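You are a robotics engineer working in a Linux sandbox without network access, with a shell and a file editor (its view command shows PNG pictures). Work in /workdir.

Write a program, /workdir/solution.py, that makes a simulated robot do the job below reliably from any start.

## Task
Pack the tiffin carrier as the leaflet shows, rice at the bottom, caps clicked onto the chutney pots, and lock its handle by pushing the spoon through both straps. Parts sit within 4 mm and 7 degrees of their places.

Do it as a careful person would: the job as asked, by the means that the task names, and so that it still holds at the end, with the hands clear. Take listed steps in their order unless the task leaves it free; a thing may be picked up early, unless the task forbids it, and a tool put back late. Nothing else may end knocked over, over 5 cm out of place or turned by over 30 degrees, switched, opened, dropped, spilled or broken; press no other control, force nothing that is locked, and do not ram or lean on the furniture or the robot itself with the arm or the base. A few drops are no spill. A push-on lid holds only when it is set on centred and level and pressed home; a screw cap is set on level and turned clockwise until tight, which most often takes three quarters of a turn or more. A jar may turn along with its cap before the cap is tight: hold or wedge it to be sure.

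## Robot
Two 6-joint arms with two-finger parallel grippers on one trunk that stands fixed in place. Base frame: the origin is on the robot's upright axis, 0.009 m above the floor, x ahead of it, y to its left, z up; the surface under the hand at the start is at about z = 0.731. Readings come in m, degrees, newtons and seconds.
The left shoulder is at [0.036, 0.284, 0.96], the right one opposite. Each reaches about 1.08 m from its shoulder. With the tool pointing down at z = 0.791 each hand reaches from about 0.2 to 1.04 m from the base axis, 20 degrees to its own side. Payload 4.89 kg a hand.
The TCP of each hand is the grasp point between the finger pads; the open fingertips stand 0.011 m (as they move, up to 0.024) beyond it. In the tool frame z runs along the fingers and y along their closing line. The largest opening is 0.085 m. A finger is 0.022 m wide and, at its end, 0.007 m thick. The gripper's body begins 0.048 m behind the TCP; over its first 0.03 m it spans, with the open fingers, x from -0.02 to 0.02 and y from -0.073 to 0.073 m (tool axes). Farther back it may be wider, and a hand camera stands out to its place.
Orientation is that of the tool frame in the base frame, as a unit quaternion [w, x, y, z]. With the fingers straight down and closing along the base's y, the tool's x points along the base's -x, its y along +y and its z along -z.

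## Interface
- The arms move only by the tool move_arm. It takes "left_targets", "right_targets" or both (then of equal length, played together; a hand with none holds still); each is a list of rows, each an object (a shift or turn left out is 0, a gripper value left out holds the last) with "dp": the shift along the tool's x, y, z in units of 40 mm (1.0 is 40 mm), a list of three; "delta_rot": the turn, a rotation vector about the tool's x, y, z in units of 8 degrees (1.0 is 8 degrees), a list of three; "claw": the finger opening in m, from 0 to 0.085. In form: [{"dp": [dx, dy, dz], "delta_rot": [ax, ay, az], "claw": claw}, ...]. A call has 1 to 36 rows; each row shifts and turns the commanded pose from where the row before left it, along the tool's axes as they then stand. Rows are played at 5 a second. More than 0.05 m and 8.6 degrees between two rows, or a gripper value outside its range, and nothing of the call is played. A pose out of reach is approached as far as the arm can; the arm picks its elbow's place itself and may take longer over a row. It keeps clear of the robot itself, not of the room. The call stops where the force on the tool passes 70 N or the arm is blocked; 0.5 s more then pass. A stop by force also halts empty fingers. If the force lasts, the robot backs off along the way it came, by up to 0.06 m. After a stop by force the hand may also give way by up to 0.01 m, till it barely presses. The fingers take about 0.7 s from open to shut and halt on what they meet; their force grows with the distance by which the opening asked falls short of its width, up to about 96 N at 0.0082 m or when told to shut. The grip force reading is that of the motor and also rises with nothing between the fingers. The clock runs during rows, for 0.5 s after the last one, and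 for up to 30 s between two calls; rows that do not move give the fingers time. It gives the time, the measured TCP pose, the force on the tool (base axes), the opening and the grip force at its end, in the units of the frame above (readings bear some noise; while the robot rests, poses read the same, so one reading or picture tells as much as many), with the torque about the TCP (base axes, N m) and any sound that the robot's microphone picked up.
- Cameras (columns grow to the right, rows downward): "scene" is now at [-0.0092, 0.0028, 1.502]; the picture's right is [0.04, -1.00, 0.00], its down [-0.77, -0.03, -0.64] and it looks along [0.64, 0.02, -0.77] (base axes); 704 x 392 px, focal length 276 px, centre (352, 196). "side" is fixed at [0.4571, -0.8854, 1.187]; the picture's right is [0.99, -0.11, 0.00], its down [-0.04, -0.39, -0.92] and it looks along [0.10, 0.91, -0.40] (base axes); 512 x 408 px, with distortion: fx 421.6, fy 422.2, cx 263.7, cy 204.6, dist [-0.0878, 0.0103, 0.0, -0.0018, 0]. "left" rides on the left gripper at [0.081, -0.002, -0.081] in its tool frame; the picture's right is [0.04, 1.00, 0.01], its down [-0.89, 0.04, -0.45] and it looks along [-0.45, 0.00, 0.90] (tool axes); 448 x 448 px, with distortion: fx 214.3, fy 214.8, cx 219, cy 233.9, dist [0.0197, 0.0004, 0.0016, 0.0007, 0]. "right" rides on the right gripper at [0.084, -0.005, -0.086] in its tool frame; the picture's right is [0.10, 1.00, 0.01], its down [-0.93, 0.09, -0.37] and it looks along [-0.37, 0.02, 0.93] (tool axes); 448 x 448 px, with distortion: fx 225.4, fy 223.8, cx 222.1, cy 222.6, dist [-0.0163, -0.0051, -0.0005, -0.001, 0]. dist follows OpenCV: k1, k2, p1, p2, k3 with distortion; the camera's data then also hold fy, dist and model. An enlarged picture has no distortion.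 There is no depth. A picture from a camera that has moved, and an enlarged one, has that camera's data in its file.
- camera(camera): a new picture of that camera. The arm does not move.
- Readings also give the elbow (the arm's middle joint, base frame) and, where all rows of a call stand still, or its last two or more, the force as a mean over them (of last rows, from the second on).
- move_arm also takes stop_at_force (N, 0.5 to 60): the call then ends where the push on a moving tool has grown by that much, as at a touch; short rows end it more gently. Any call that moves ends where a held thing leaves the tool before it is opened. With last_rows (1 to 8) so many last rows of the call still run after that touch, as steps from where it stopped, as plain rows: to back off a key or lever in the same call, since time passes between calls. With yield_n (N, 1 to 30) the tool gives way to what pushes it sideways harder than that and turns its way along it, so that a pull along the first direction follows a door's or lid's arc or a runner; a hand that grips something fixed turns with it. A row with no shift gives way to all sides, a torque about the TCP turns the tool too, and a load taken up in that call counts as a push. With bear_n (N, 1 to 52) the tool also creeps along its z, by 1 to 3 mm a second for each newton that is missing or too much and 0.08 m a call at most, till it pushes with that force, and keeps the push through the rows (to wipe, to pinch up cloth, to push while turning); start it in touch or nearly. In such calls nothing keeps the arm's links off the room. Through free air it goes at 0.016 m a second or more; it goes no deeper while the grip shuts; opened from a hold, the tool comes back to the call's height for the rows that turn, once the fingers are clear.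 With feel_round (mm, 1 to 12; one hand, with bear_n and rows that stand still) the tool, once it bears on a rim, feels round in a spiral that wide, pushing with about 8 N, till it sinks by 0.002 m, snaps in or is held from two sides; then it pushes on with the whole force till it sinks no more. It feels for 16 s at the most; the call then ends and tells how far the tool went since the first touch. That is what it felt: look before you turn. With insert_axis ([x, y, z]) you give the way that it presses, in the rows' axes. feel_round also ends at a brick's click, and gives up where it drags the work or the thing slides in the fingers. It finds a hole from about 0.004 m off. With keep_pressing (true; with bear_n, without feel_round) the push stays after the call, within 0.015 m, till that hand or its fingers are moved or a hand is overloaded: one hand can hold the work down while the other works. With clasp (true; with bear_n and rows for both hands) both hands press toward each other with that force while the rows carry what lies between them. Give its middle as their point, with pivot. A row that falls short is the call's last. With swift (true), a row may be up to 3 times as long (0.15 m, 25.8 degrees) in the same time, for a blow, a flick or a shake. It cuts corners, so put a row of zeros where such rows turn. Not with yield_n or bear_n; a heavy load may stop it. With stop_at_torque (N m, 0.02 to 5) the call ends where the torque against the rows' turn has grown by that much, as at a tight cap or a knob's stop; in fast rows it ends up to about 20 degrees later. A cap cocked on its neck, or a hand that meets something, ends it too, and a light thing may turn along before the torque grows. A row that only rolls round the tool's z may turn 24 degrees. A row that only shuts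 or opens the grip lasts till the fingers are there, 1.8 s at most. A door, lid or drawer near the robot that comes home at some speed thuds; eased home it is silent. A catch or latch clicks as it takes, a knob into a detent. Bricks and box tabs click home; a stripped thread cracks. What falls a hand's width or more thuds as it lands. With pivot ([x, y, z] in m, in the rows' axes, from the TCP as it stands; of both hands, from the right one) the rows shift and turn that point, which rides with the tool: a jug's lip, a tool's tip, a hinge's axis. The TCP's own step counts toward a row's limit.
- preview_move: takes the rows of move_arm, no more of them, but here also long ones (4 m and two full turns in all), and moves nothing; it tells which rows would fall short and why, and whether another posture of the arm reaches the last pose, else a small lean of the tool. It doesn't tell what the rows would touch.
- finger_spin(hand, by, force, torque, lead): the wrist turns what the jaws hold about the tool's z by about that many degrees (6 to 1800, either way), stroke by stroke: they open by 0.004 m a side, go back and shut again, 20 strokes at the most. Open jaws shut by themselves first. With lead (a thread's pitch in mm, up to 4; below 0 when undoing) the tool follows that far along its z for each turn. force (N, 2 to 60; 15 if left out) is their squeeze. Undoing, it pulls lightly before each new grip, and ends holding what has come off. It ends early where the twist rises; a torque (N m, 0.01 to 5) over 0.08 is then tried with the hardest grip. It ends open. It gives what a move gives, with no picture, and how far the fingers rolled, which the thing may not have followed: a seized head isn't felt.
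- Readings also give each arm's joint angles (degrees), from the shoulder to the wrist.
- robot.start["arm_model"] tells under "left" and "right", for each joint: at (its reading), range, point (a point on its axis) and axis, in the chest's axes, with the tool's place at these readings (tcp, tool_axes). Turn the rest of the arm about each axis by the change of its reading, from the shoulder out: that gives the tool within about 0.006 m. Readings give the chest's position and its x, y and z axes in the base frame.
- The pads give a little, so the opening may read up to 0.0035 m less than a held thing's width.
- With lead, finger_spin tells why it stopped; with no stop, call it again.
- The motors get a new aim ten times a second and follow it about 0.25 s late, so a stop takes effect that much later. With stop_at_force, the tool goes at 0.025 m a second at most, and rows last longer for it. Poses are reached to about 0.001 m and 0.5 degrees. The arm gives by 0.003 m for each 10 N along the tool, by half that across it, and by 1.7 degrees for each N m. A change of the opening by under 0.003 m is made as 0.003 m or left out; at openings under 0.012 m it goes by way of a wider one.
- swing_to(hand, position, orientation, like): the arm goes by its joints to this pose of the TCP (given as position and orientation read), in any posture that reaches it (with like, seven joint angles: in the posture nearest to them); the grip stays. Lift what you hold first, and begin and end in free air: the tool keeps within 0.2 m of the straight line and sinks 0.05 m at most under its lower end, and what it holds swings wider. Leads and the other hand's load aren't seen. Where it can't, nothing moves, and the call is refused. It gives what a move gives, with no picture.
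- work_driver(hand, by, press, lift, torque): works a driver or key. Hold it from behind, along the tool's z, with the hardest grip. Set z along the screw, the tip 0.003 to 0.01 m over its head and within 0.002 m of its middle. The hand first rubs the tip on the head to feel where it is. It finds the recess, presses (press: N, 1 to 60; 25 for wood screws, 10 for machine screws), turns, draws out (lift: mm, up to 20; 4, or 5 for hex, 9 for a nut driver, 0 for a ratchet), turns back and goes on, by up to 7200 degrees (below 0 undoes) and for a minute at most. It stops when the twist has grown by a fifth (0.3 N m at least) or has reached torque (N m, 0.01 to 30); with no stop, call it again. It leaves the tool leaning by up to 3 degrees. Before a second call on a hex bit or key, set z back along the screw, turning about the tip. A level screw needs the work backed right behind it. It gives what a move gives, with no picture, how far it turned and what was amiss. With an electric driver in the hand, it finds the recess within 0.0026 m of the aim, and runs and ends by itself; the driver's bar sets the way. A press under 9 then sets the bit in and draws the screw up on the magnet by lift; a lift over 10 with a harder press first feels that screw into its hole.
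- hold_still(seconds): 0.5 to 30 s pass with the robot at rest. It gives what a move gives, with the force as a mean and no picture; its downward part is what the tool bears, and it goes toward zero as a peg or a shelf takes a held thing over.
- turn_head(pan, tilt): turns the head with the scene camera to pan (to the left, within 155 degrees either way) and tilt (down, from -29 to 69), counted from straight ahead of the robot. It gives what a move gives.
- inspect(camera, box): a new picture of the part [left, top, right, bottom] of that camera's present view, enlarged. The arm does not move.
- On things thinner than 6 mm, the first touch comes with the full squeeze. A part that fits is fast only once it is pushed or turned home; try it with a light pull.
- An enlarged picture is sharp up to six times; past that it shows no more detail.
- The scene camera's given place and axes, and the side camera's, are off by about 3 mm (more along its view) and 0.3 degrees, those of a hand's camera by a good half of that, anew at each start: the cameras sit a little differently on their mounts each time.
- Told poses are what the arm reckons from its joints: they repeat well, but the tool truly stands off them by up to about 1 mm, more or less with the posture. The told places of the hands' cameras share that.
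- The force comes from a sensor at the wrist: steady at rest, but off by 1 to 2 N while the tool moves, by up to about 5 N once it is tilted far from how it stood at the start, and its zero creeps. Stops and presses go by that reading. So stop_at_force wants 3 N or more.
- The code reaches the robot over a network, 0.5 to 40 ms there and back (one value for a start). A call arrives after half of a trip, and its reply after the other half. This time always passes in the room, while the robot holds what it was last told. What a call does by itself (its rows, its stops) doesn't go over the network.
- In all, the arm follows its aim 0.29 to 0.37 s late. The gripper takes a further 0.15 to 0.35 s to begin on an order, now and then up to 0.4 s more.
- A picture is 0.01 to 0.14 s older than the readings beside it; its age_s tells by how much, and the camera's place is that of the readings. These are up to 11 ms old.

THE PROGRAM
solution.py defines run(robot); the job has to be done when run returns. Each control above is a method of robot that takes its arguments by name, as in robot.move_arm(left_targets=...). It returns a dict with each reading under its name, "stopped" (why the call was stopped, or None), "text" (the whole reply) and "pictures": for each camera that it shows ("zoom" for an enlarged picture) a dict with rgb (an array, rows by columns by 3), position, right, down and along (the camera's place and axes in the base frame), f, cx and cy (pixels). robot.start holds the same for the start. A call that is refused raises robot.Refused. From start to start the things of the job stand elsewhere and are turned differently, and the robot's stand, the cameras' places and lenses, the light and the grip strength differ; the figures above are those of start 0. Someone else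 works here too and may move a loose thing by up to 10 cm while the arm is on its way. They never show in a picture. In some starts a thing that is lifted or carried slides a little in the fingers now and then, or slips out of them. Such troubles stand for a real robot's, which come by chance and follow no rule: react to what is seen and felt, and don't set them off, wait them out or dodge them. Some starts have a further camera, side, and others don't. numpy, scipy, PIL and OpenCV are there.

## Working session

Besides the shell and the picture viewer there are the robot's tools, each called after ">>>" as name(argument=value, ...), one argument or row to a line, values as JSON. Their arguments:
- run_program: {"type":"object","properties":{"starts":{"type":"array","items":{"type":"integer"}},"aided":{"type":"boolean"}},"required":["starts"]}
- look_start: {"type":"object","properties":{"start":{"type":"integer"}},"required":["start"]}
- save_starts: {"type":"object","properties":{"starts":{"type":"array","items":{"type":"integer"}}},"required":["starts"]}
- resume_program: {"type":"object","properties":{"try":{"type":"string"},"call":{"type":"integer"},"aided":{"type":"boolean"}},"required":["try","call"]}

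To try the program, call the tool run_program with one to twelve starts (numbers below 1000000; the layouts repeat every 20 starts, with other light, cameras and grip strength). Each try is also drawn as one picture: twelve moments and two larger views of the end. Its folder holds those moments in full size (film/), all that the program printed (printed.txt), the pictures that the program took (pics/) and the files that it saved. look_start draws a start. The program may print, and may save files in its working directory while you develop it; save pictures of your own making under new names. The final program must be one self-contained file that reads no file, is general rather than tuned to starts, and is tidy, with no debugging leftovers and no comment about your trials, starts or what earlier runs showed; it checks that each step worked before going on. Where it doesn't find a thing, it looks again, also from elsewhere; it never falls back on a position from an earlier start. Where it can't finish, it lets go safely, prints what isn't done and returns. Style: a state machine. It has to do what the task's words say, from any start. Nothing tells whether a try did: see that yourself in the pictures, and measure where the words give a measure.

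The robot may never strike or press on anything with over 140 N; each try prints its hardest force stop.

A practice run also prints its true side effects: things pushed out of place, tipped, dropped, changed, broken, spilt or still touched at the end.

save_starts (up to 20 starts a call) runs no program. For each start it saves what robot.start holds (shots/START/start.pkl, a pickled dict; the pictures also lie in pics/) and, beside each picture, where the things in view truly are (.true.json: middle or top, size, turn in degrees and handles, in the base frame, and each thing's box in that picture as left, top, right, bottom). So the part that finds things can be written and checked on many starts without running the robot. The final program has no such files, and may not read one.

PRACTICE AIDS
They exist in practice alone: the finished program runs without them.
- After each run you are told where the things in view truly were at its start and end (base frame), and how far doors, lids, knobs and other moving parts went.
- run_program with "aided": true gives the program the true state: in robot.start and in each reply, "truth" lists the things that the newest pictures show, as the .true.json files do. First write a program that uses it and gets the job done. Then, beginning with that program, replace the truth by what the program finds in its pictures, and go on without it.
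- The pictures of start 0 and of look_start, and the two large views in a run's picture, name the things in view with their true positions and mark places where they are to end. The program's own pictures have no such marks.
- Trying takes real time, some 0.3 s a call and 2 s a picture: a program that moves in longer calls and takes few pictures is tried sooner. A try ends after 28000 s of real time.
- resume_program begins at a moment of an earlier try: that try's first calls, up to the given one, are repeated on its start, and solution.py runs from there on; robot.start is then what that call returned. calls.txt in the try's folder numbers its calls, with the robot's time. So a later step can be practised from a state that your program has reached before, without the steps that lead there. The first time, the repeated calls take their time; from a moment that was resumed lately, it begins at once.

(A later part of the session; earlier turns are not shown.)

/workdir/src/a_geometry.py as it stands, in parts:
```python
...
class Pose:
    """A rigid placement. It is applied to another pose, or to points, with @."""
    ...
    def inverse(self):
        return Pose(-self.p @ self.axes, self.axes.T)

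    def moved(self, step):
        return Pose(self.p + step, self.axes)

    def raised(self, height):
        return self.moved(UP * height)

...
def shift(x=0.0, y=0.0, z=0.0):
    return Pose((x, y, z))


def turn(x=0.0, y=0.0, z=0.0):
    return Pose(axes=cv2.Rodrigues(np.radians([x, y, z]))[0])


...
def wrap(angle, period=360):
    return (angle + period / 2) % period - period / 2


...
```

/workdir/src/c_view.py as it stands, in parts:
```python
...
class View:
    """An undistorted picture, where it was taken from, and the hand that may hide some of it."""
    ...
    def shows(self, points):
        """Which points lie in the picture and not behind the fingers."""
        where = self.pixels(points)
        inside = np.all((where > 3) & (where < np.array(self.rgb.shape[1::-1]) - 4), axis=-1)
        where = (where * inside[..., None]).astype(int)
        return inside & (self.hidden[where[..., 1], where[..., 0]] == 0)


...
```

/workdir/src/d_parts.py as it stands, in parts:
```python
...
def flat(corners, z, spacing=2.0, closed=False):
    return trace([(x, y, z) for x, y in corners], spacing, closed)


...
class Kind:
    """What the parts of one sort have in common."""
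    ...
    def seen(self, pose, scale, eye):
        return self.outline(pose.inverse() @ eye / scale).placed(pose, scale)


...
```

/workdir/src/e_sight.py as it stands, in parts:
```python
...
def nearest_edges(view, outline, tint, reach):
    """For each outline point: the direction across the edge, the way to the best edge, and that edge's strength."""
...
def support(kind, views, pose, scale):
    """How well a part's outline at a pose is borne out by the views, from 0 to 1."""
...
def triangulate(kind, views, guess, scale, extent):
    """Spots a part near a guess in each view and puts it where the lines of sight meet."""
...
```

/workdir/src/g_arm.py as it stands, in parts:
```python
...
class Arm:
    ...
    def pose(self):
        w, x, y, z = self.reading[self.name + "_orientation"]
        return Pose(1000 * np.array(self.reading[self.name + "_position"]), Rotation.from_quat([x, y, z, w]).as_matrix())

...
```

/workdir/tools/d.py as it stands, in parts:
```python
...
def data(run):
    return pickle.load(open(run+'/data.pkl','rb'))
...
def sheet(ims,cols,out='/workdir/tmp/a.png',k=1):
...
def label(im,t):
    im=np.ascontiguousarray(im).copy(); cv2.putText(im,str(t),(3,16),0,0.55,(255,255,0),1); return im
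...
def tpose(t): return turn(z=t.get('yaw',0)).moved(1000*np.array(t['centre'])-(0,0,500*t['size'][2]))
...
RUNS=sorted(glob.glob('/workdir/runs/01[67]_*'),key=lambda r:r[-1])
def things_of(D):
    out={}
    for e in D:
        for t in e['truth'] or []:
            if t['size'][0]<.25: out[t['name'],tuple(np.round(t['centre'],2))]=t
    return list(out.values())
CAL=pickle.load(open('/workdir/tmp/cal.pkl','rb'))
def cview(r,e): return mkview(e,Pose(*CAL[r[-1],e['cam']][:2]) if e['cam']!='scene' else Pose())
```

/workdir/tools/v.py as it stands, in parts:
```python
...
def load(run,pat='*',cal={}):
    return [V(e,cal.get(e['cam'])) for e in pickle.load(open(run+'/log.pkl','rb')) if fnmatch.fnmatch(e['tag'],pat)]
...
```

View /workdir/tmp/b.png

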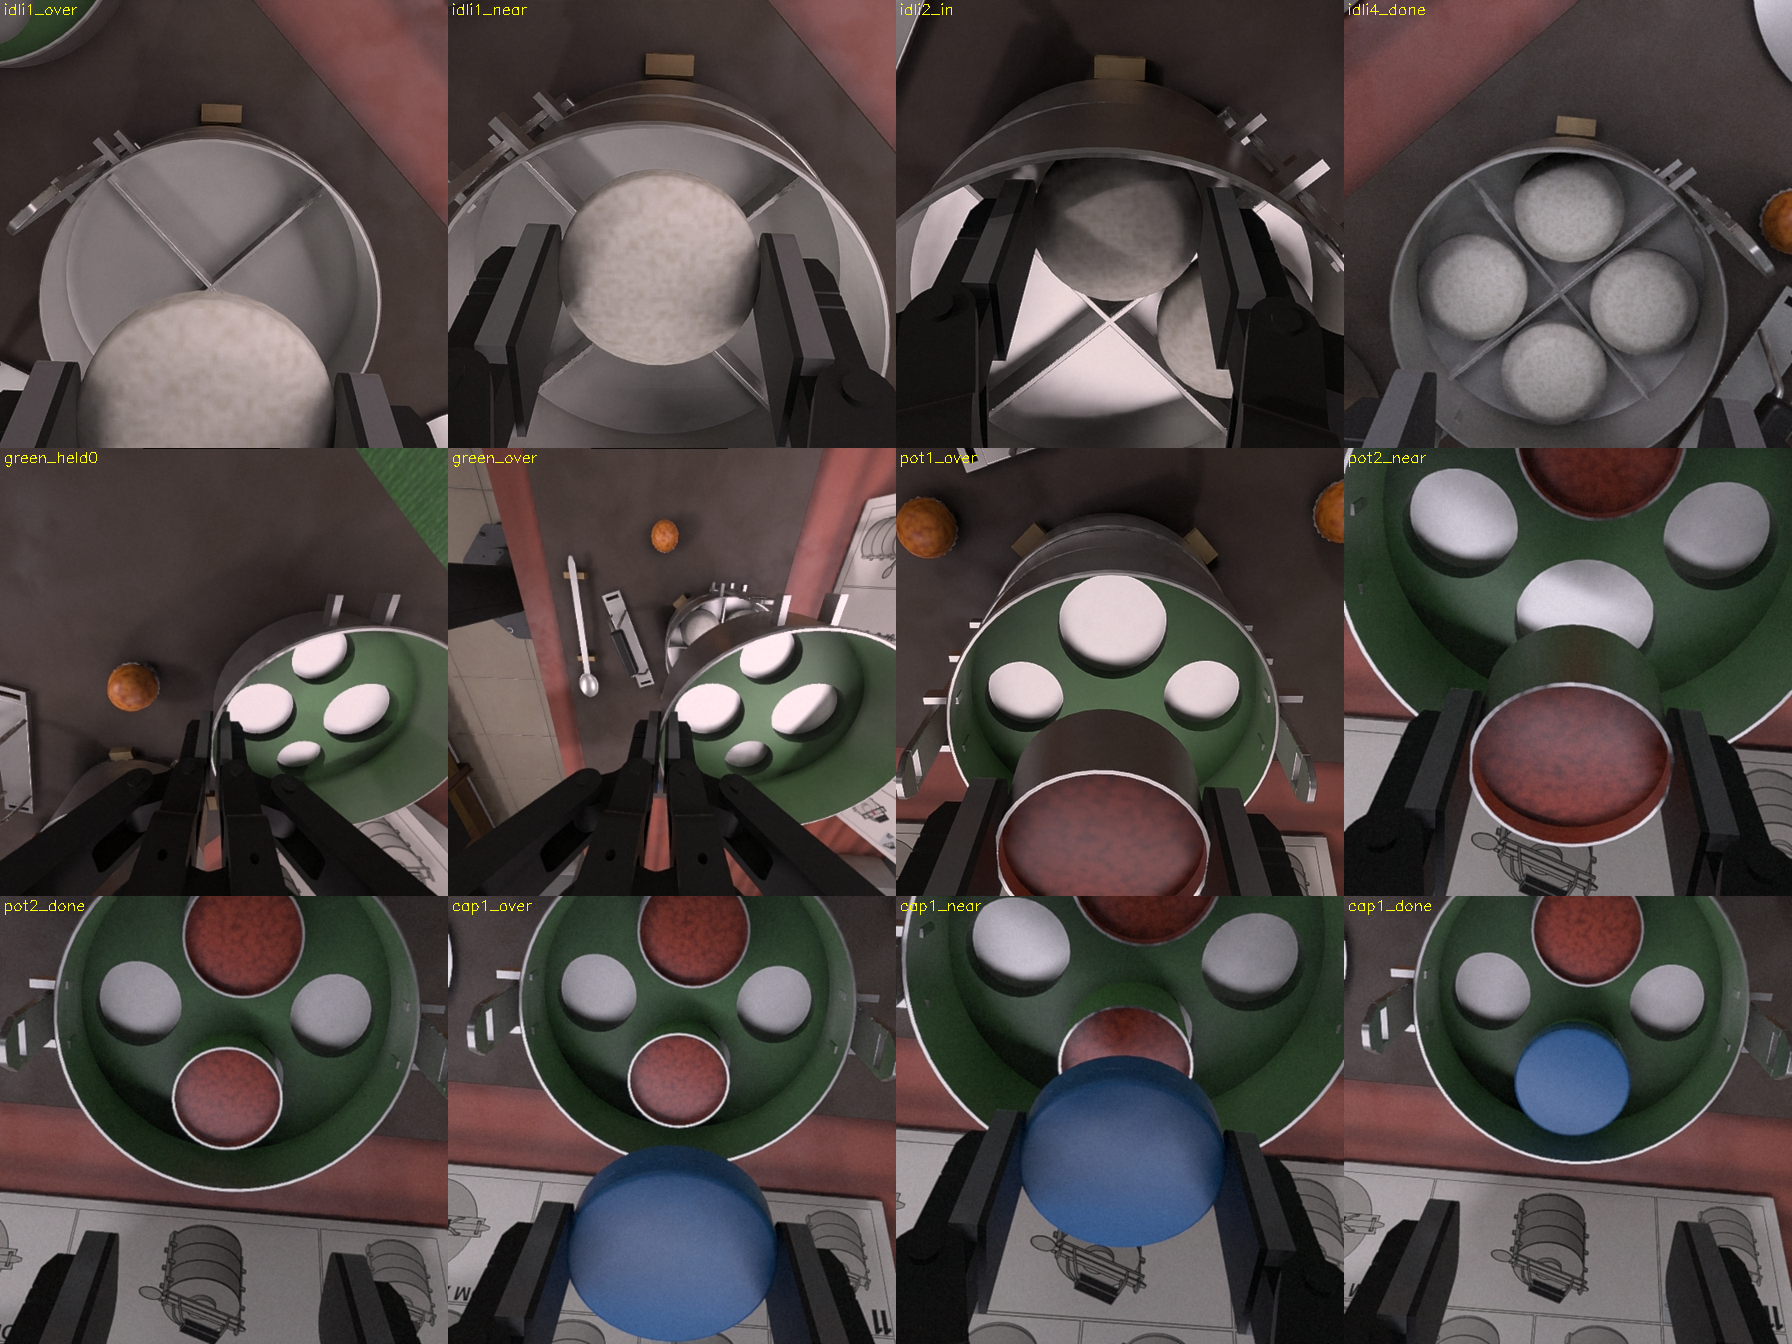

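View /workdir/tmp/a.png

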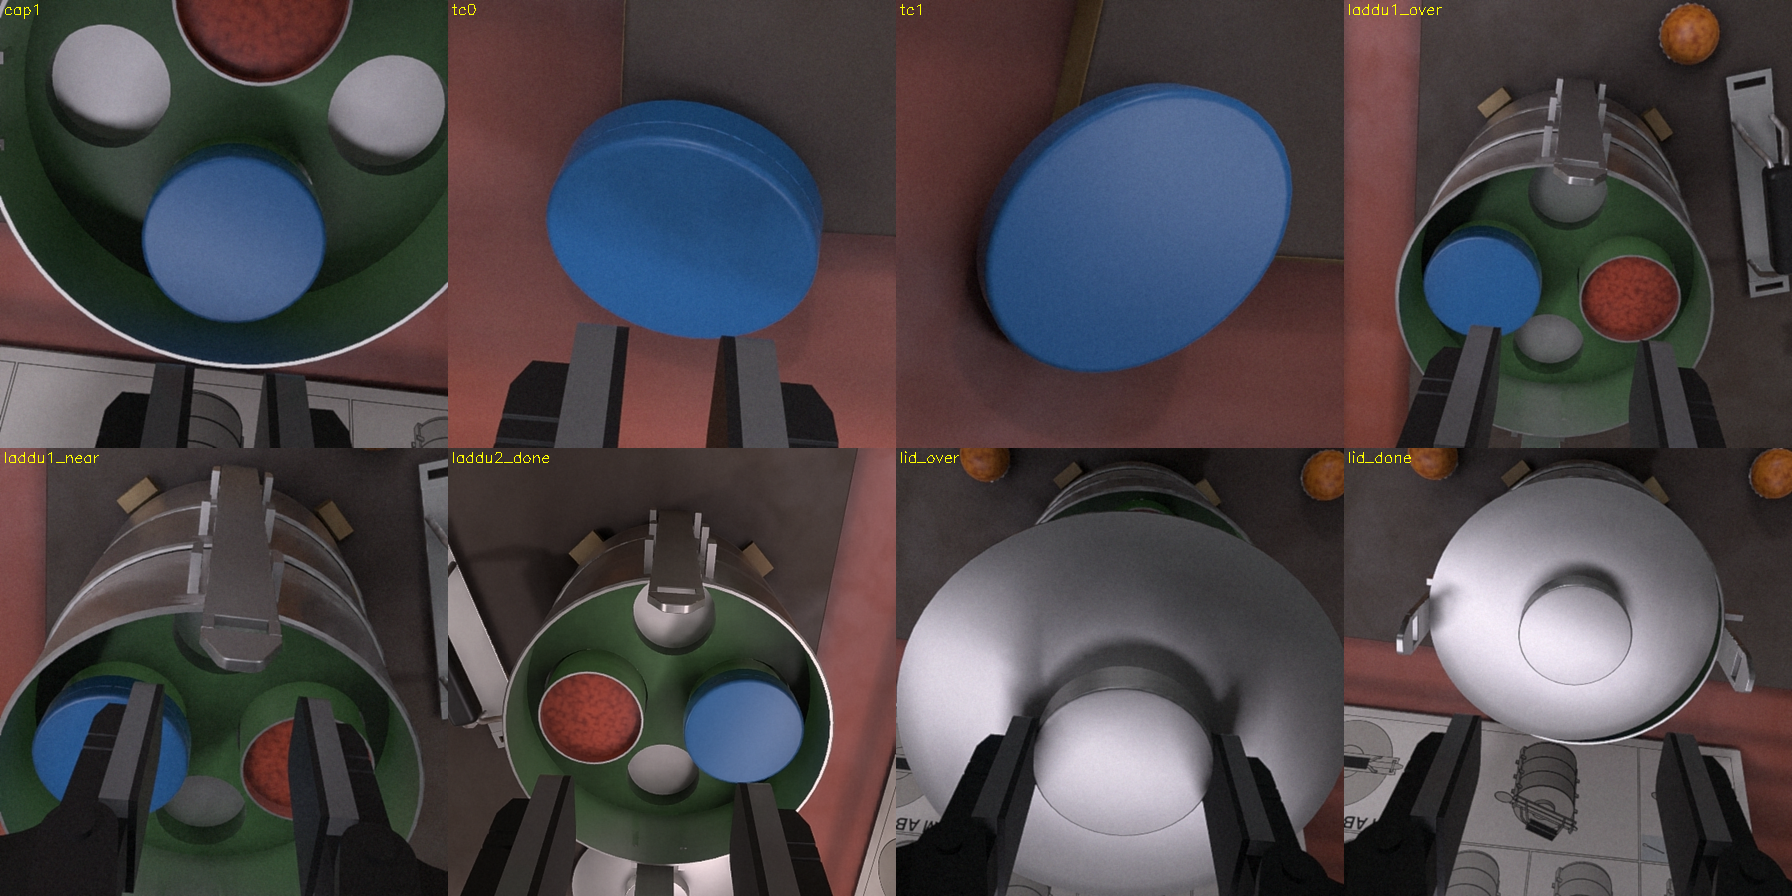

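```bash
cd /workdir && cat > tmp/t6.py <<'E'
import sys; sys.path.insert(0,'tools')
from d import *
ims=[]
for run,tags in (('003',['d_idli','c_laddu','b_pot','b_lid']),('006',['i0','i1','l0']),('008',['idli2.2_0','idli2.2_2','laddu1.0_2','laddu2.0_3']),('007',['i_0.045'])):
    L=pickle.load(open('runs/%s_start0/log.pkl'%run,'rb'))
    for e in L:
        if e['tag'] in tags: ims.append(label(e['pic']['rgb'],e['tag']))
sheet(ims,4)
E
python tmp/t6.py
```

```text
(no output)
```

View /workdir/tmp/a.png

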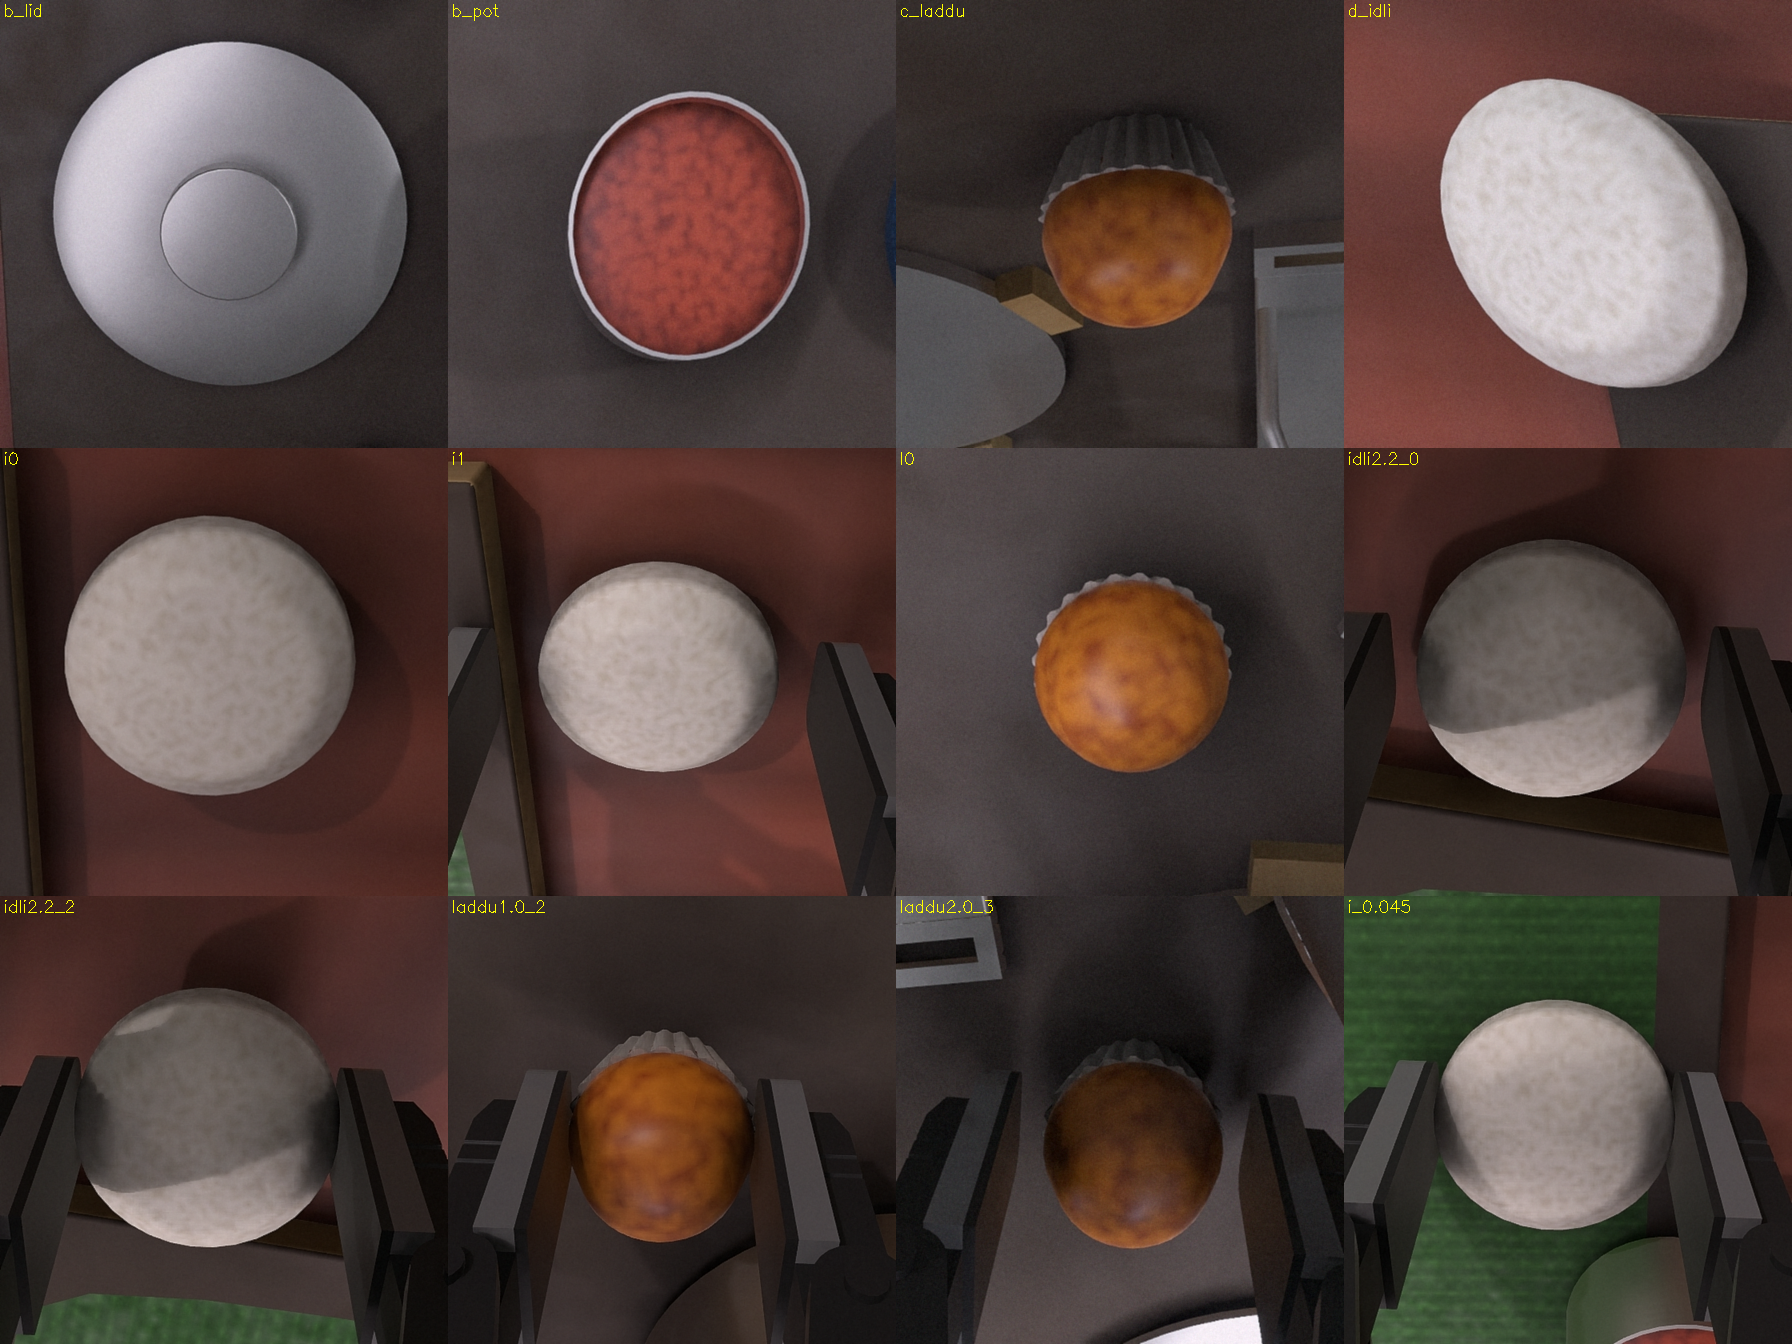

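```bash
cd /workdir && cat tools/v.py | head -40; cat >> tools/d.py <<'E'
CAL0=pickle.load(open('/workdir/tmp/cal0.pkl','rb'))
def old(run):
    return {e['tag']:e for e in pickle.load(open('/workdir/runs/%s_start0/log.pkl'%run,'rb'))}
E
python - <<'E'
import sys; sys.path.insert(0,'tools')
from d import *
e=old('003')['d_idli']; print({k:v for k,v in e.items() if k!='pic'}); print(CAL0)
D,_=data(RUNS[0])
for t in things_of(D): print(t)
E
```

```text
import pickle,numpy as np,cv2,fnmatch
from scipy.spatial.transform import Rotation as Rot
np.set_printoptions(precision=4,suppress=True,linewidth=200)
def Rz(d): return Rot.from_euler('z',d,degrees=True).as_matrix()
class V:
    def __init__(s,e,cal=None):
        P=e['pic']; s.e=e; s.tag=e['tag']; s.rgb=P['rgb']; s.f,s.cx,s.cy=P['f'],P['cx'],P['cy']
        A=np.array([P['right'],P['down'],P['along']]).T; s.A0=Rot.from_matrix(A).as_matrix(); s.t0=np.array(P['position']); s.setcal(np.zeros(6) if cal is None else cal)
    def setcal(s,c): s.A=s.A0@Rot.from_rotvec(c[3:6]).as_matrix(); s.t=s.t0+s.A0@c[:3]; s.f=s.e['pic']['f']*(1+(c[6] if len(c)>6 else 0))*np.array([1,1+(c[7] if len(c)>7 else 0)]); s.k=c[8] if len(c)>8 else 0
    def proj(s,X):
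        q=(np.asarray(X)-s.t)@s.A; n=q[...,:2]/q[...,2:]; return n*(1+s.k*(n*n).sum(-1,keepdims=True))*s.f+[s.cx-.5,s.cy-.5]
    def ray(s,uv):
        uv=np.asarray(uv,float); n=(uv-[s.cx-.5,s.cy-.5])/s.f; d=np.concatenate([n/(1+s.k*(n*n).sum(-1,keepdims=True)),np.ones(uv.shape[:-1]+(1,))],-1)@s.A.T; return d/np.linalg.norm(d,axis=-1,keepdims=True)
    def onz(s,uv,z): d=s.ray(uv); return s.t+d*((z-s.t[2])/d[...,2:])
    def rect(s,o,ex,ey,xr,yr,ppm,grid=10,gamma=1.0):
        xs=np.arange(xr[0],xr[1],1/ppm); ys=np.arange(yr[0],yr[1],1/ppm)
        X=np.array(o)+(xs[None,:,None]*np.array(ex)+ys[:,None,None]*np.array(ey))/1000
        uv=s.proj(X).astype(np.float32); im=cv2.remap(s.rgb,uv[...,0],uv[...,1],cv2.INTER_CUBIC)[...,::-1]
        im=np.ascontiguousarray((255*(im/255.)**gamma).astype(np.uint8)); ov=im.copy()
        if grid:
            for x in range(int(np.ceil(xr[0]/grid))*grid,int(xr[1]),grid):
                u=int(round((x-xr[0])*ppm)); cv2.line(ov,(u,0),(u,im.shape[0]),(0,255,255) if x else (0,0,255),1)
            for y in range(int(np.ceil(yr[0]/grid))*grid,int(yr[1]),grid):
                u=int(round((y-yr[0])*ppm)); cv2.line(ov,(0,u),(im.shape[1],u),(0,255,255) if y else (0,0,255),1)
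            im=cv2.addWeighted(im,.75,ov,.25,0)
            for x in range(int(np.ceil(xr[0]/grid))*grid,int(xr[1]),grid): cv2.putText(im,str(x),(int((x-xr[0])*ppm)-8,10),0,.32,(0,255,0),1)
            for y in range(int(np.ceil(yr[0]/grid))*grid,int(yr[1]),grid): cv2.putText(im,str(y),(0,int((y-yr[0])*ppm)+3),0,.32,(0,255,0),1)
        return im
def load(run,pat='*',cal={}):
    return [V(e,cal.get(e['cam'])) for e in pickle.load(open(run+'/log.pkl','rb')) if fnmatch.fnmatch(e['tag'],pat)]
def sheet(ims,cols,out='tmp/a.png'):
    rows=[ims[i:i+cols] for i in range(0,len(ims),cols)]
    W=max(sum(i.shape[1] for i in r) for r in rows); Hh=sum(max(i.shape[0] for i in r) for r in rows)
    M=np.zeros((Hh,W,3),np.uint8); y=0
    for r in rows:
        x=0
        for i in r: M[y:y+i.shape[0],x:x+i.shape[1]]=i if i.ndim==3 else i[...,None]; x+=i.shape[1]
        y+=max(i.shape[0] for i in r)
    cv2.imwrite(out,M)
def tri(obs):
{'tag': 'd_idli', 'hand': 'right', 'cam': 'right', 'p': array([ 0.6 , -0.18,  0.88]), 'R': array([[-1.,  0.,  0.],
       [ 0.,  1.,  0.],
       [ 0.,  0., -1.]]), 'truth': [{'name': 'lemon rice tin', 'centre': [0.543, 0.198, 0.765], 'size': [0.148, 0.127, 0.047], 'yaw': 90.0, 'tilt': 0, 'foot_top_z': [0.742, 0.789]}, {'name': 'quartered tiffin tin', 'centre': [0.547, -0.185, 0.765], 'size': [0.148, 0.127, 0.047], 'yaw': 28.0, 'tilt': 0, 'foot_top_z': [0.742, 0.789]}, {'name': 'green lined tiffin tin', 'centre': [0.72, 0.209, 0.765], 'size': [0.148, 0.127, 0.047], 'yaw': 128.0, 'tilt': 0, 'foot_top_z': [0.742, 0.789]}, {'name': 'small idli', 'centre': [0.508, -0.338, 0.753], 'size': [0.046, 0.046, 0.021], 'yaw': -135.0, 'tilt': 0, 'foot_top_z': [0.742, 0.764]}, {'name': 'small idli', 'centre': [0.495, 0.426, 0.742], 'size': [0.046, 0.046, 0.021], 'yaw':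 -145.0, 'tilt': 0, 'foot_top_z': [0.731, 0.752]}, {'name': 'small idli', 'centre': [0.628, 0.367, 0.753], 'size': [0.046, 0.046, 0.021], 'yaw': -174.0, 'tilt': 0, 'foot_top_z': [0.742, 0.764]}, {'name': 'small idli', 'centre': [0.798, 0.386, 0.742], 'size': [0.046, 0.046, 0.021], 'yaw': 47.0, 'tilt': 0, 'foot_top_z': [0.731, 0.752]}, {'name': 'chutney pot', 'centre': [0.68, 0.393, 0.756], 'size': [0.043, 0.043, 0.027], 'yaw': 78.0, 'tilt': 0, 'foot_top_z': [0.742, 0.769]}, {'name': 'laddu', 'centre': [0.62, 0.148, 0.758], 'size': [0.032, 0.032, 0.032], 'yaw': 24.0, 'tilt': 0, 'foot_top_z': [0.742, 0.774]}, {'name': 'chutney pot', 'centre': [0.681, -0.281, 0.756], 'size': [0.043, 0.043, 0.027], 'yaw': -163.0, 'tilt': 0, 'foot_top_z': [0.742, 0.769]}, {'name': 'laddu', 'centre': [0.646, -0.071, 0.758], 'size': [0.032, 0.032, 0.032], 'yaw': -7.0, 'tilt': 0, 'foot_top_z': [0.742, 0.774]}, {'name': 'tiffin lid', 'centre': [0.711, -0.173, 0.751], 'size': [0.127, 0.127, 0.018], 'yaw': -32.0, 'tilt': 0, 'foot_top_z': [0.742, 0.76]}, {'name': 'tiffin carrier handle', 'centre': [0.578, 0.012, 0.77], 'size': [0.147, 0.027, 0.055], 'yaw': -68.0, 'tilt': 0, 'foot_top_z': [0.742, 0.797]}, {'name': 'long locking spoon', 'centre': [0.511, 0.021, 0.755], 'size': [0.198, 0.029, 0.006], 'yaw': -88.0, 'tilt': 0, 'foot_top_z': [0.752, 0.758]}, {'name': 'blue pot cap', 'centre': [0.616, -0.292, 0.748], 'size': [0.049, 0.049, 0.011], 'yaw': 21.0, 'tilt': 0, 'foot_top_z': [0.742, 0.753]}, {'name': 'blue pot cap', 'centre': [0.802, -0.325, 0.744], 'size': [0.049, 0.049, 0.011], 'yaw': -16.0, 'tilt': 20, 'foot_top_z': [0.729, 0.759]}], 'w': 0.0853}
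{'left': array([ 0.,  0.,  0., -0.,  0., -0.]), 'right': array([-0., -0.,  0., -0.,  0.,  0.])}
{'name': 'lemon rice tin', 'centre': [0.543, 0.198, 0.765], 'size': [0.148, 0.127, 0.047], 'yaw': 90.0, 'tilt': 0, 'foot_top_z': [0.742, 0.789]}
{'name': 'quartered tiffin tin', 'centre': [0.547, -0.185, 0.765], 'size': [0.148, 0.127, 0.047], 'yaw': 28.0, 'tilt': 0, 'foot_top_z': [0.742, 0.789]}
{'name': 'green lined tiffin tin', 'centre': [0.72, 0.209, 0.765], 'size': [0.148, 0.127, 0.047], 'yaw': 128.0, 'tilt': 0, 'foot_top_z': [0.742, 0.789]}
{'name': 'small idli', 'centre': [0.508, -0.338, 0.753], 'size': [0.046, 0.046, 0.021], 'yaw': -135.0, 'tilt': 0, 'foot_top_z': [0.742, 0.764]}
{'name': 'small idli', 'centre': [0.495, 0.426, 0.742], 'size': [0.046, 0.046, 0.021], 'yaw': -145.0, 'tilt': 0, 'foot_top_z': [0.731, 0.752]}
{'name': 'small idli', 'centre': [0.628, 0.367, 0.753], 'size': [0.046, 0.046, 0.021], 'yaw': -174.0, 'tilt': 0, 'foot_top_z': [0.742, 0.764]}
{'name': 'small idli', 'centre': [0.798, 0.386, 0.742], 'size': [0.046, 0.046, 0.021], 'yaw': 47.0, 'tilt': 0, 'foot_top_z': [0.731, 0.752]}
{'name': 'chutney pot', 'centre': [0.68, 0.393, 0.756], 'size': [0.043, 0.043, 0.027], 'yaw': 78.0, 'tilt': 0, 'foot_top_z': [0.742, 0.769]}
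{'name': 'laddu', 'centre': [0.62, 0.148, 0.758], 'size': [0.032, 0.032, 0.032], 'yaw': 24.0, 'tilt': 0, 'foot_top_z': [0.742, 0.774]}
{'name': 'chutney pot', 'centre': [0.681, -0.281, 0.756], 'size': [0.043, 0.043, 0.027], 'yaw': -163.0, 'tilt': 0, 'foot_top_z': [0.742, 0.769]}
{'name': 'laddu', 'centre': [0.646, -0.071, 0.758], 'size': [0.032, 0.032, 0.032], 'yaw': -7.0, 'tilt': 0, 'foot_top_z': [0.742, 0.774]}
{'name': 'tiffin lid', 'centre': [0.711, -0.173, 0.751], 'size': [0.127, 0.127, 0.018], 'yaw': -32.0, 'tilt': 0, 'foot_top_z': [0.742, 0.76]}
{'name': 'tiffin carrier handle', 'centre': [0.578, 0.012, 0.77], 'size': [0.147, 0.027, 0.055], 'yaw': -68.0, 'tilt': 0, 'foot_top_z': [0.742, 0.797]}
{'name': 'long locking spoon', 'centre': [0.511, 0.021, 0.755], 'size': [0.198, 0.029, 0.006], 'yaw': -88.0, 'tilt': 0, 'foot_top_z': [0.752, 0.758]}
{'name': 'blue pot cap', 'centre': [0.616, -0.292, 0.748], 'size': [0.049, 0.049, 0.011], 'yaw': 21.0, 'tilt': 0, 'foot_top_z': [0.742, 0.753]}
{'name': 'blue pot cap', 'centre': [0.802, -0.325, 0.744], 'size': [0.049, 0.049, 0.011], 'yaw': -16.0, 'tilt': 20, 'foot_top_z': [0.729, 0.759]}
```

```bash
cd /workdir && cat >> tools/d.py <<'E'
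def oview(e):
    c=CAL0.get(e['cam'],np.zeros(6)); corr=turn(*np.degrees(c[3:6])).moved(1000*c[:3])
    return View(e['pic'],corr,otool(e) if e['cam']==e['hand'] else None,min(85,1000*e['w']))
def otool(e): return Pose(1000*e['p'],e['R'])
E
cat > tmp/t7.py <<'E'
import sys; sys.path.insert(0,'tools')
from d import *
def prof(K,items):
    A=[]
    for v,g,s in items:
        o=K.seen(g,s,v.pose.p); o=o[v.shows(o.points)]
        if len(o.points)<10: continue
        ac,err,st=nearest_edges(v,o,K.tint,5)
        h=((o.points-g.p)*ac).sum(1)+err
        A.append(np.c_[np.degrees(np.arcsin(ac[:,2])),h/s,err][st>2.5])
    A=np.vstack(A); out=[]
    for a in range(-60,61,6):
        m=abs(A[:,0]-a)<3
        if m.sum()>5:
            c=np.polyfit(A[m,0]-a,A[m,1],1); out.append((a,np.median(A[m,1]-c[0]*(A[m,0]-a)),np.median(A[m,2]),m.sum()))
    return np.array(out)
for K,nm in ((IDLI,'idli'),(LADDU,'laddu')):
    items=[]
    for run,tags in (('003',['d_idli','c_laddu']),('006',['i0','i1','l0']),('008',['*_0','*_1'])):
        for tag,e in old(run).items():
            if any(fnmatch.fnmatch(tag,t) for t in tags):
                v=oview(e)
                for t in e['truth']:
                    if nm in t['name'] and v.shows(1000*np.array([t['centre']]))[0]: items.append((v,Pose(1000*np.array(t['centre'])-(0,0,10.7 if nm=='idli' else 16)),1.))
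    print(nm,len(items)); P=prof(K,items); print(P)
    im=np.full((500,500,3),255,np.uint8)
    for a,h,_,_ in P:
        n=np.array([np.cos(np.radians(a)),np.sin(np.radians(a))]); t=np.array([-n[1],n[0]])
        p,q=[(n*h+t*k)*(14,-14)+(0,480) for k in (-60,60)]; cv2.line(im,tuple(p.astype(int)),tuple(q.astype(int)),(0,0,0),1)
    for k in range(0,35,5): cv2.line(im,(14*k,0),(14*k,500),(255,150,150),1); cv2.line(im,(0,480-14*k),(500,480-14*k),(255,150,150),1)
    globals()['im'+nm]=im
sheet([imidli,imladdu],2)
E
python tmp/t7.py
```

```text
idli 11
[[-30.    16.33   0.34  25.  ]
 [-24.    17.83   0.33  18.  ]
 [-18.    19.47   0.38 122.  ]
 [-12.    20.53   0.19 164.  ]
 [ -6.    21.53  -0.14  87.  ]
 [  0.    22.65  -0.29  52.  ]
 [  6.    24.03   0.04  43.  ]
 [ 12.    25.32   0.44  72.  ]
 [ 18.    25.46   0.14  46.  ]
 [ 24.    26.13   0.01  74.  ]
 [ 30.    26.2   -0.1  128.  ]
 [ 36.    26.16  -0.09 157.  ]
 [ 42.    25.76  -0.21  20.  ]
 [ 48.    25.49  -0.52  10.  ]]
laddu 6
[[-54.    -1.08  -2.76  10.  ]
 [-36.     4.15  -0.61   7.  ]
 [-30.     6.37  -0.45  42.  ]
 [-24.     8.15  -0.15  38.  ]
 [-18.    10.35   0.38  26.  ]
 [-12.    12.07   0.33  32.  ]
 [ -6.    13.69   0.33  24.  ]
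 [  0.    15.43   0.32  12.  ]
 [  6.    16.88   0.06  26.  ]
 [ 12.    18.68  -0.11  27.  ]
 [ 18.    19.78  -0.48  13.  ]
 [ 24.    21.31  -0.59  45.  ]
 [ 30.    23.21  -0.28  16.  ]
 [ 36.    24.87  -0.08  32.  ]
 [ 42.    26.47   0.19  45.  ]
 [ 48.    28.     0.37  17.  ]
 [ 54.    28.18  -0.52   6.  ]]
```

View /workdir/tmp/a.png

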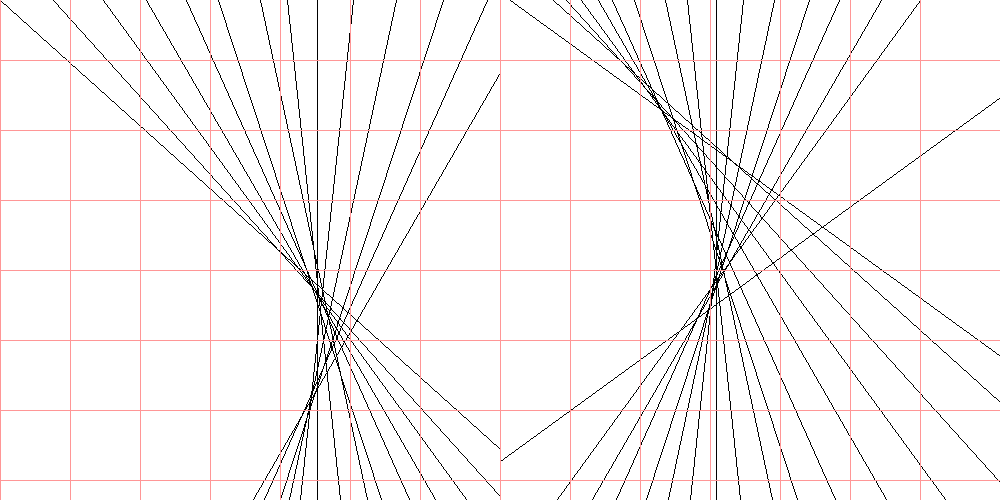

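```bash
cd /workdir && cat > tmp/t8.py <<'E'
import sys; sys.path.insert(0,'tools')
from d import *
from scipy.optimize import least_squares
DARK=np.array([-0.9,0,0.5])
ims=[]
for r in RUNS:
    D,_=data(r); s=(CAL[r[-1],'left'][2]+CAL[r[-1],'right'][2])/2
    es=[e for e in D if e['tag']=='frame']; vs=[cview(r,e) for e in es]; g=tpose(es[0]['thing']).raised(42)
    p=triangulate(FRAME,vs,g,s,25); p=max((p@turn(z=a) for a in np.arange(70,110,1.5)),key=lambda q:support(FRAME,vs,q,s))
    F=fit(FRAME,vs,p,s,[5,5,5,0,0,3]).pose@turn(z=-90)
    sw=[cview(r,e) for e in D if e['tag']=='sweep']
    out=[]
    for name,a,b in (('far',(93,-330),(93,330)),('left',(60,373),(-200,373)),('near',(-226,330),(-226,-330)),('right',(-200,-373),(60,-373))):
        K=Kind('b',lambda eye:flat([a,b],0,5),300,0,0,DARK)
        f=fit(K,sw,F,s,[10,10,0,0,0,2],(12,8,5,3,2),pivot=F@shift(*(s*(np.array(a)+b)/2)))
        m=F.inverse()@f.pose@(s*np.r_[(np.array(a)+b)/2,0])/s
        out.append('%s %.1f (%.1f)'%(name,m[int(name in('left','right'))],wrap(f.pose.yaw-F.yaw)))
    print(r[-1],round(s,3),F.p,round(F.yaw,1),out)
    if r[-1] in '0179':
        for v in sw[1::2]: ims.append(v.rgb)
sheet(ims,4)
E
python tmp/t8.py
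```

```text
0 1.006 [695.73  31.63 741.52] 2.3 ['far 92.8 (-0.2)', 'left 376.3 (0.1)', 'near -222.0 (0.0)', 'right -370.6 (0.0)']
1 1.049 [626.7   15.75 756.98] 3.0 ['far 93.3 (-0.5)', 'left 377.9 (-0.8)', 'near -228.6 (-0.6)', 'right -371.8 (-0.4)']
2 1.0 [631.41 -31.25 745.73] -3.6 ['far 93.3 (0.2)', 'left 378.2 (0.1)', 'near -223.9 (-0.2)', 'right -372.2 (-0.1)']
3 1.018 [643.57  30.03 750.17] 5.8 ['far 93.0 (-0.3)', 'left 377.3 (-0.4)', 'near -222.7 (-0.2)', 'right -371.7 (-0.2)']
4 1.033 [697.48   3.45 753.  ] -6.4 ['far 92.9 (0.2)', 'left 375.1 (0.9)', 'near -229.3 (0.5)', 'right -372.0 (0.2)']
6 1.032 [710.15  25.38 756.52] -0.2 ['far 93.8 (-0.0)', 'left 377.0 (0.0)', 'near -221.2 (0.1)', 'right -371.7 (-0.0)']
7 1.073 [681.04 -26.03 747.5 ] 1.6 ['far 92.5 (0.5)', 'left 376.2 (0.3)', 'near -227.9 (0.3)', 'right -371.6 (0.3)']
9 1.071 [804.02 -39.87 751.75] -5.6 ['far 91.4 (-0.4)', 'left 377.9 (0.1)', 'near -223.1 (-0.3)', 'right -372.1 (-0.2)']
```

View /workdir/tmp/a.png

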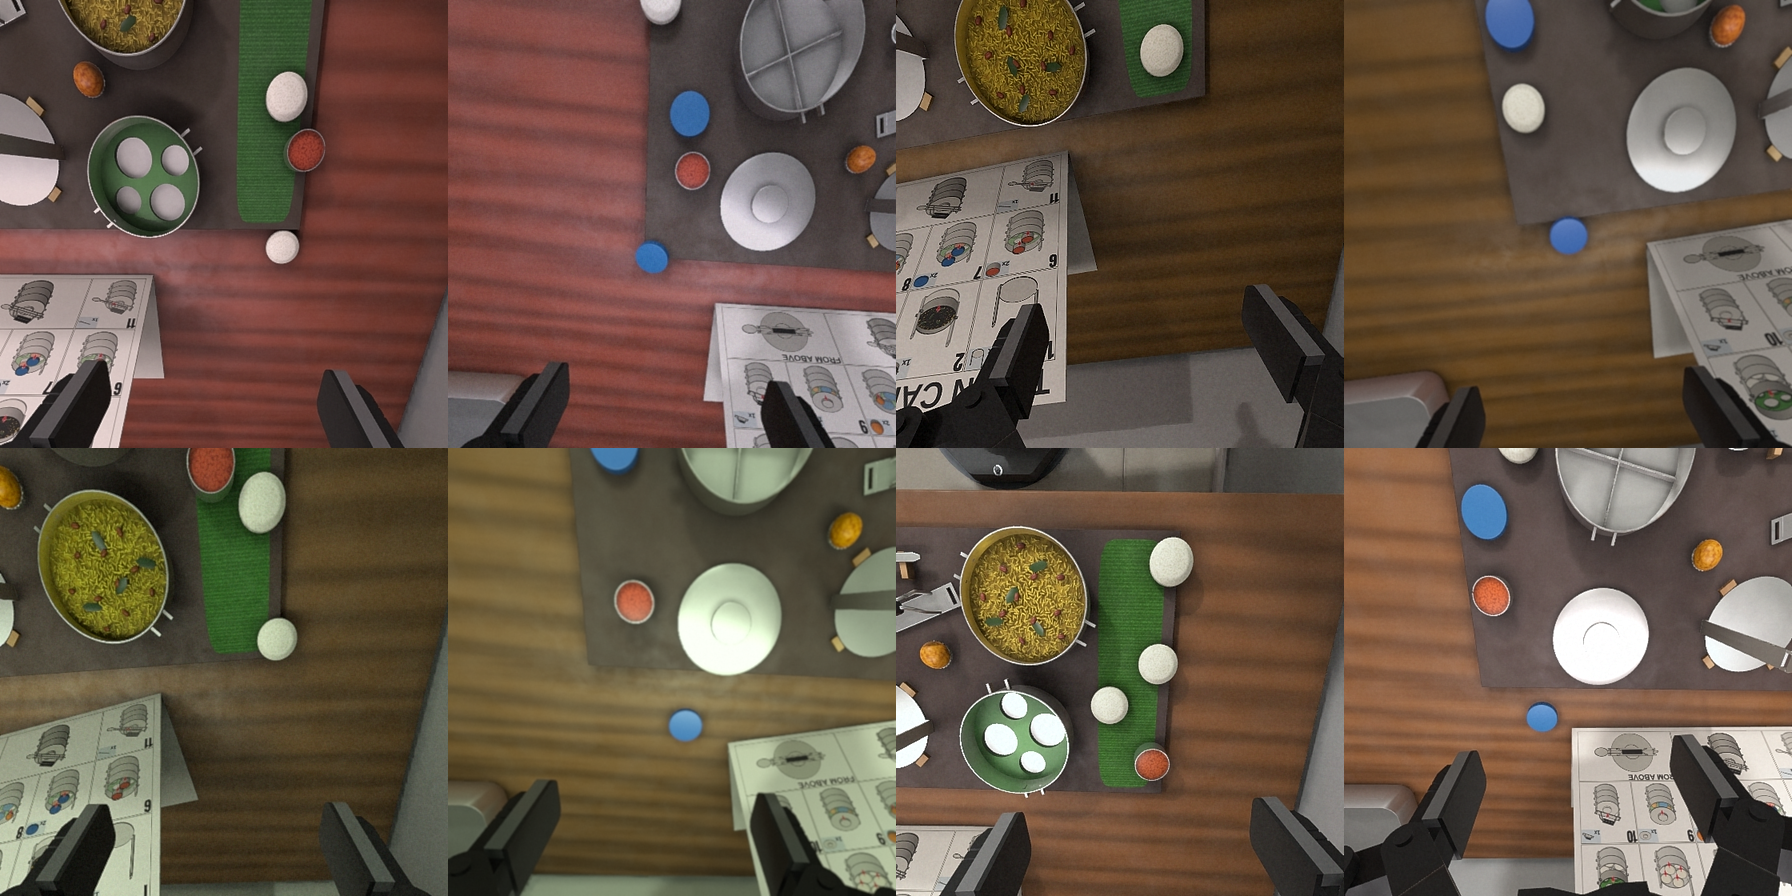

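```bash
cd /workdir && cat > tmp/t9.py <<'E'
import sys; sys.path.insert(0,'tools')
from d import *
L=old('013'); ims=[]
for t in 'top h_overz h_a h_b h_done s_pre s_up s_up_tip s_wait s_wait_tip'.split(): ims.append(label(L[t]['pic']['rgb'],t))
L=old('015')
for t in 's90 done'.split(): ims.append(label(L[t]['pic']['rgb'],t))
sheet(ims,4)
E
python tmp/t9.py; cat exp/e9.py | head -60; ls runs/015_start0 runs/015_start0/film
```

```text
FY=93
def main(robot,L,R):
    R.go([.55,-.3,1.02],down(0))
    h=L
    f=np.array([.6965,.033,0])
    print('---- handle')
    c=np.array([.5785,.012,.742+.048]); Rr=down(112)@Ry(45); d=tip(.016)-.009
    p=c-Rr[:,2]*d+u(112)*.01
    R2=down(FY)@Ry(45); q=f+[0,0,.935+.048]-R2[:,2]*d+u(FY)*.01
    h.go(q,R2,claw=.06); h.zoom('top',f+[0,0,.905],.09); h.zoom('topa',f+[0,0,.905]+u(FY)*.0676,.02); h.zoom('topb',f+[0,0,.905]-u(FY)*.0676,.02)
    h.go(p+[0,0,.2],Rr,claw=.028); h.z(p[2]+.05)
    h.go(p,v=.005,stop_at_force=4); h.claw(.018); h.claw(.008)
    h.z(q[2]); h.go(q,R2); h.zoom('h_overz',f+[0,0,.935],.09); near(h,f+[0,0,.963])
    h.by([0,0,-.017]); h.zoom('h_a',f+[0,0,.92]+u(FY)*.0676,.02); h.zoom('h_b',f+[0,0,.92]-u(FY)*.0676,.02)
    h.by([0,0,-.006],v=.001,stop_at_force=5); h.rest(); h.zoom('h_a2',f+[0,0,.92]+u(FY)*.0676,.02); h.zoom('h_b2',f+[0,0,.92]-u(FY)*.0676,.02)
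    h.by([0,0,-.024],v=.001,stop_at_force=5); h.rest(); near(h,f+[0,0,.925])
    h.claw(.03); h.z(1.03); near(h,f+[0,0,.925]); h.zoom('h_done',f+[0,0,.9],.09); near(h,f+[0,0,.829])
    L.go([.55,.35,1.0],down(0))
    print('---- spoon')
    h=R
    c=np.array([.511,.021,.755])-u(92.2)*.078; Rr=down(92.2-180)@Ry(40); d=tip(.029)-.002
    p=c-Rr[:,2]*d
    h.go([p[0],p[1],1.0],Rr,claw=.04); h.z(.83); h.zoom('s_pre',c+u(92)*.07,.11)
    h.go(p,v=.005,stop_at_force=4); h.claw(.031); h.claw(.0); near(h,np.array([.511,.021,.755]))
    def pics(t):
        b=h.cp+h.cR[:,2]*d; h.zoom(t,b+u(92)*.06,.11); h.zoom(t+'_tip',b+u(92.2)*.172,.02); near(h,b+u(92)*.078)
    pics('s_grip')
    h.by([0,0,.02],v=.005); pics('s_up'); h.rest(20); pics('s_wait')
    h.by([0,0,.13]); h.by([0,-.1,0]); h.by([0,.1,0]); pics('s_moved')
runs/015_start0:
calls.txt
film
film.png
log.pkl
pics
printed.txt
solution.py

runs/015_start0/film:
00_562s.png
01_562s.png
02_566s.png
03_566s.png
04_566s.png
05_573s.png
06_579s.png
07_586s.png
08_593s.png
09_593s.png
10_596s.png
11_596s.png
```

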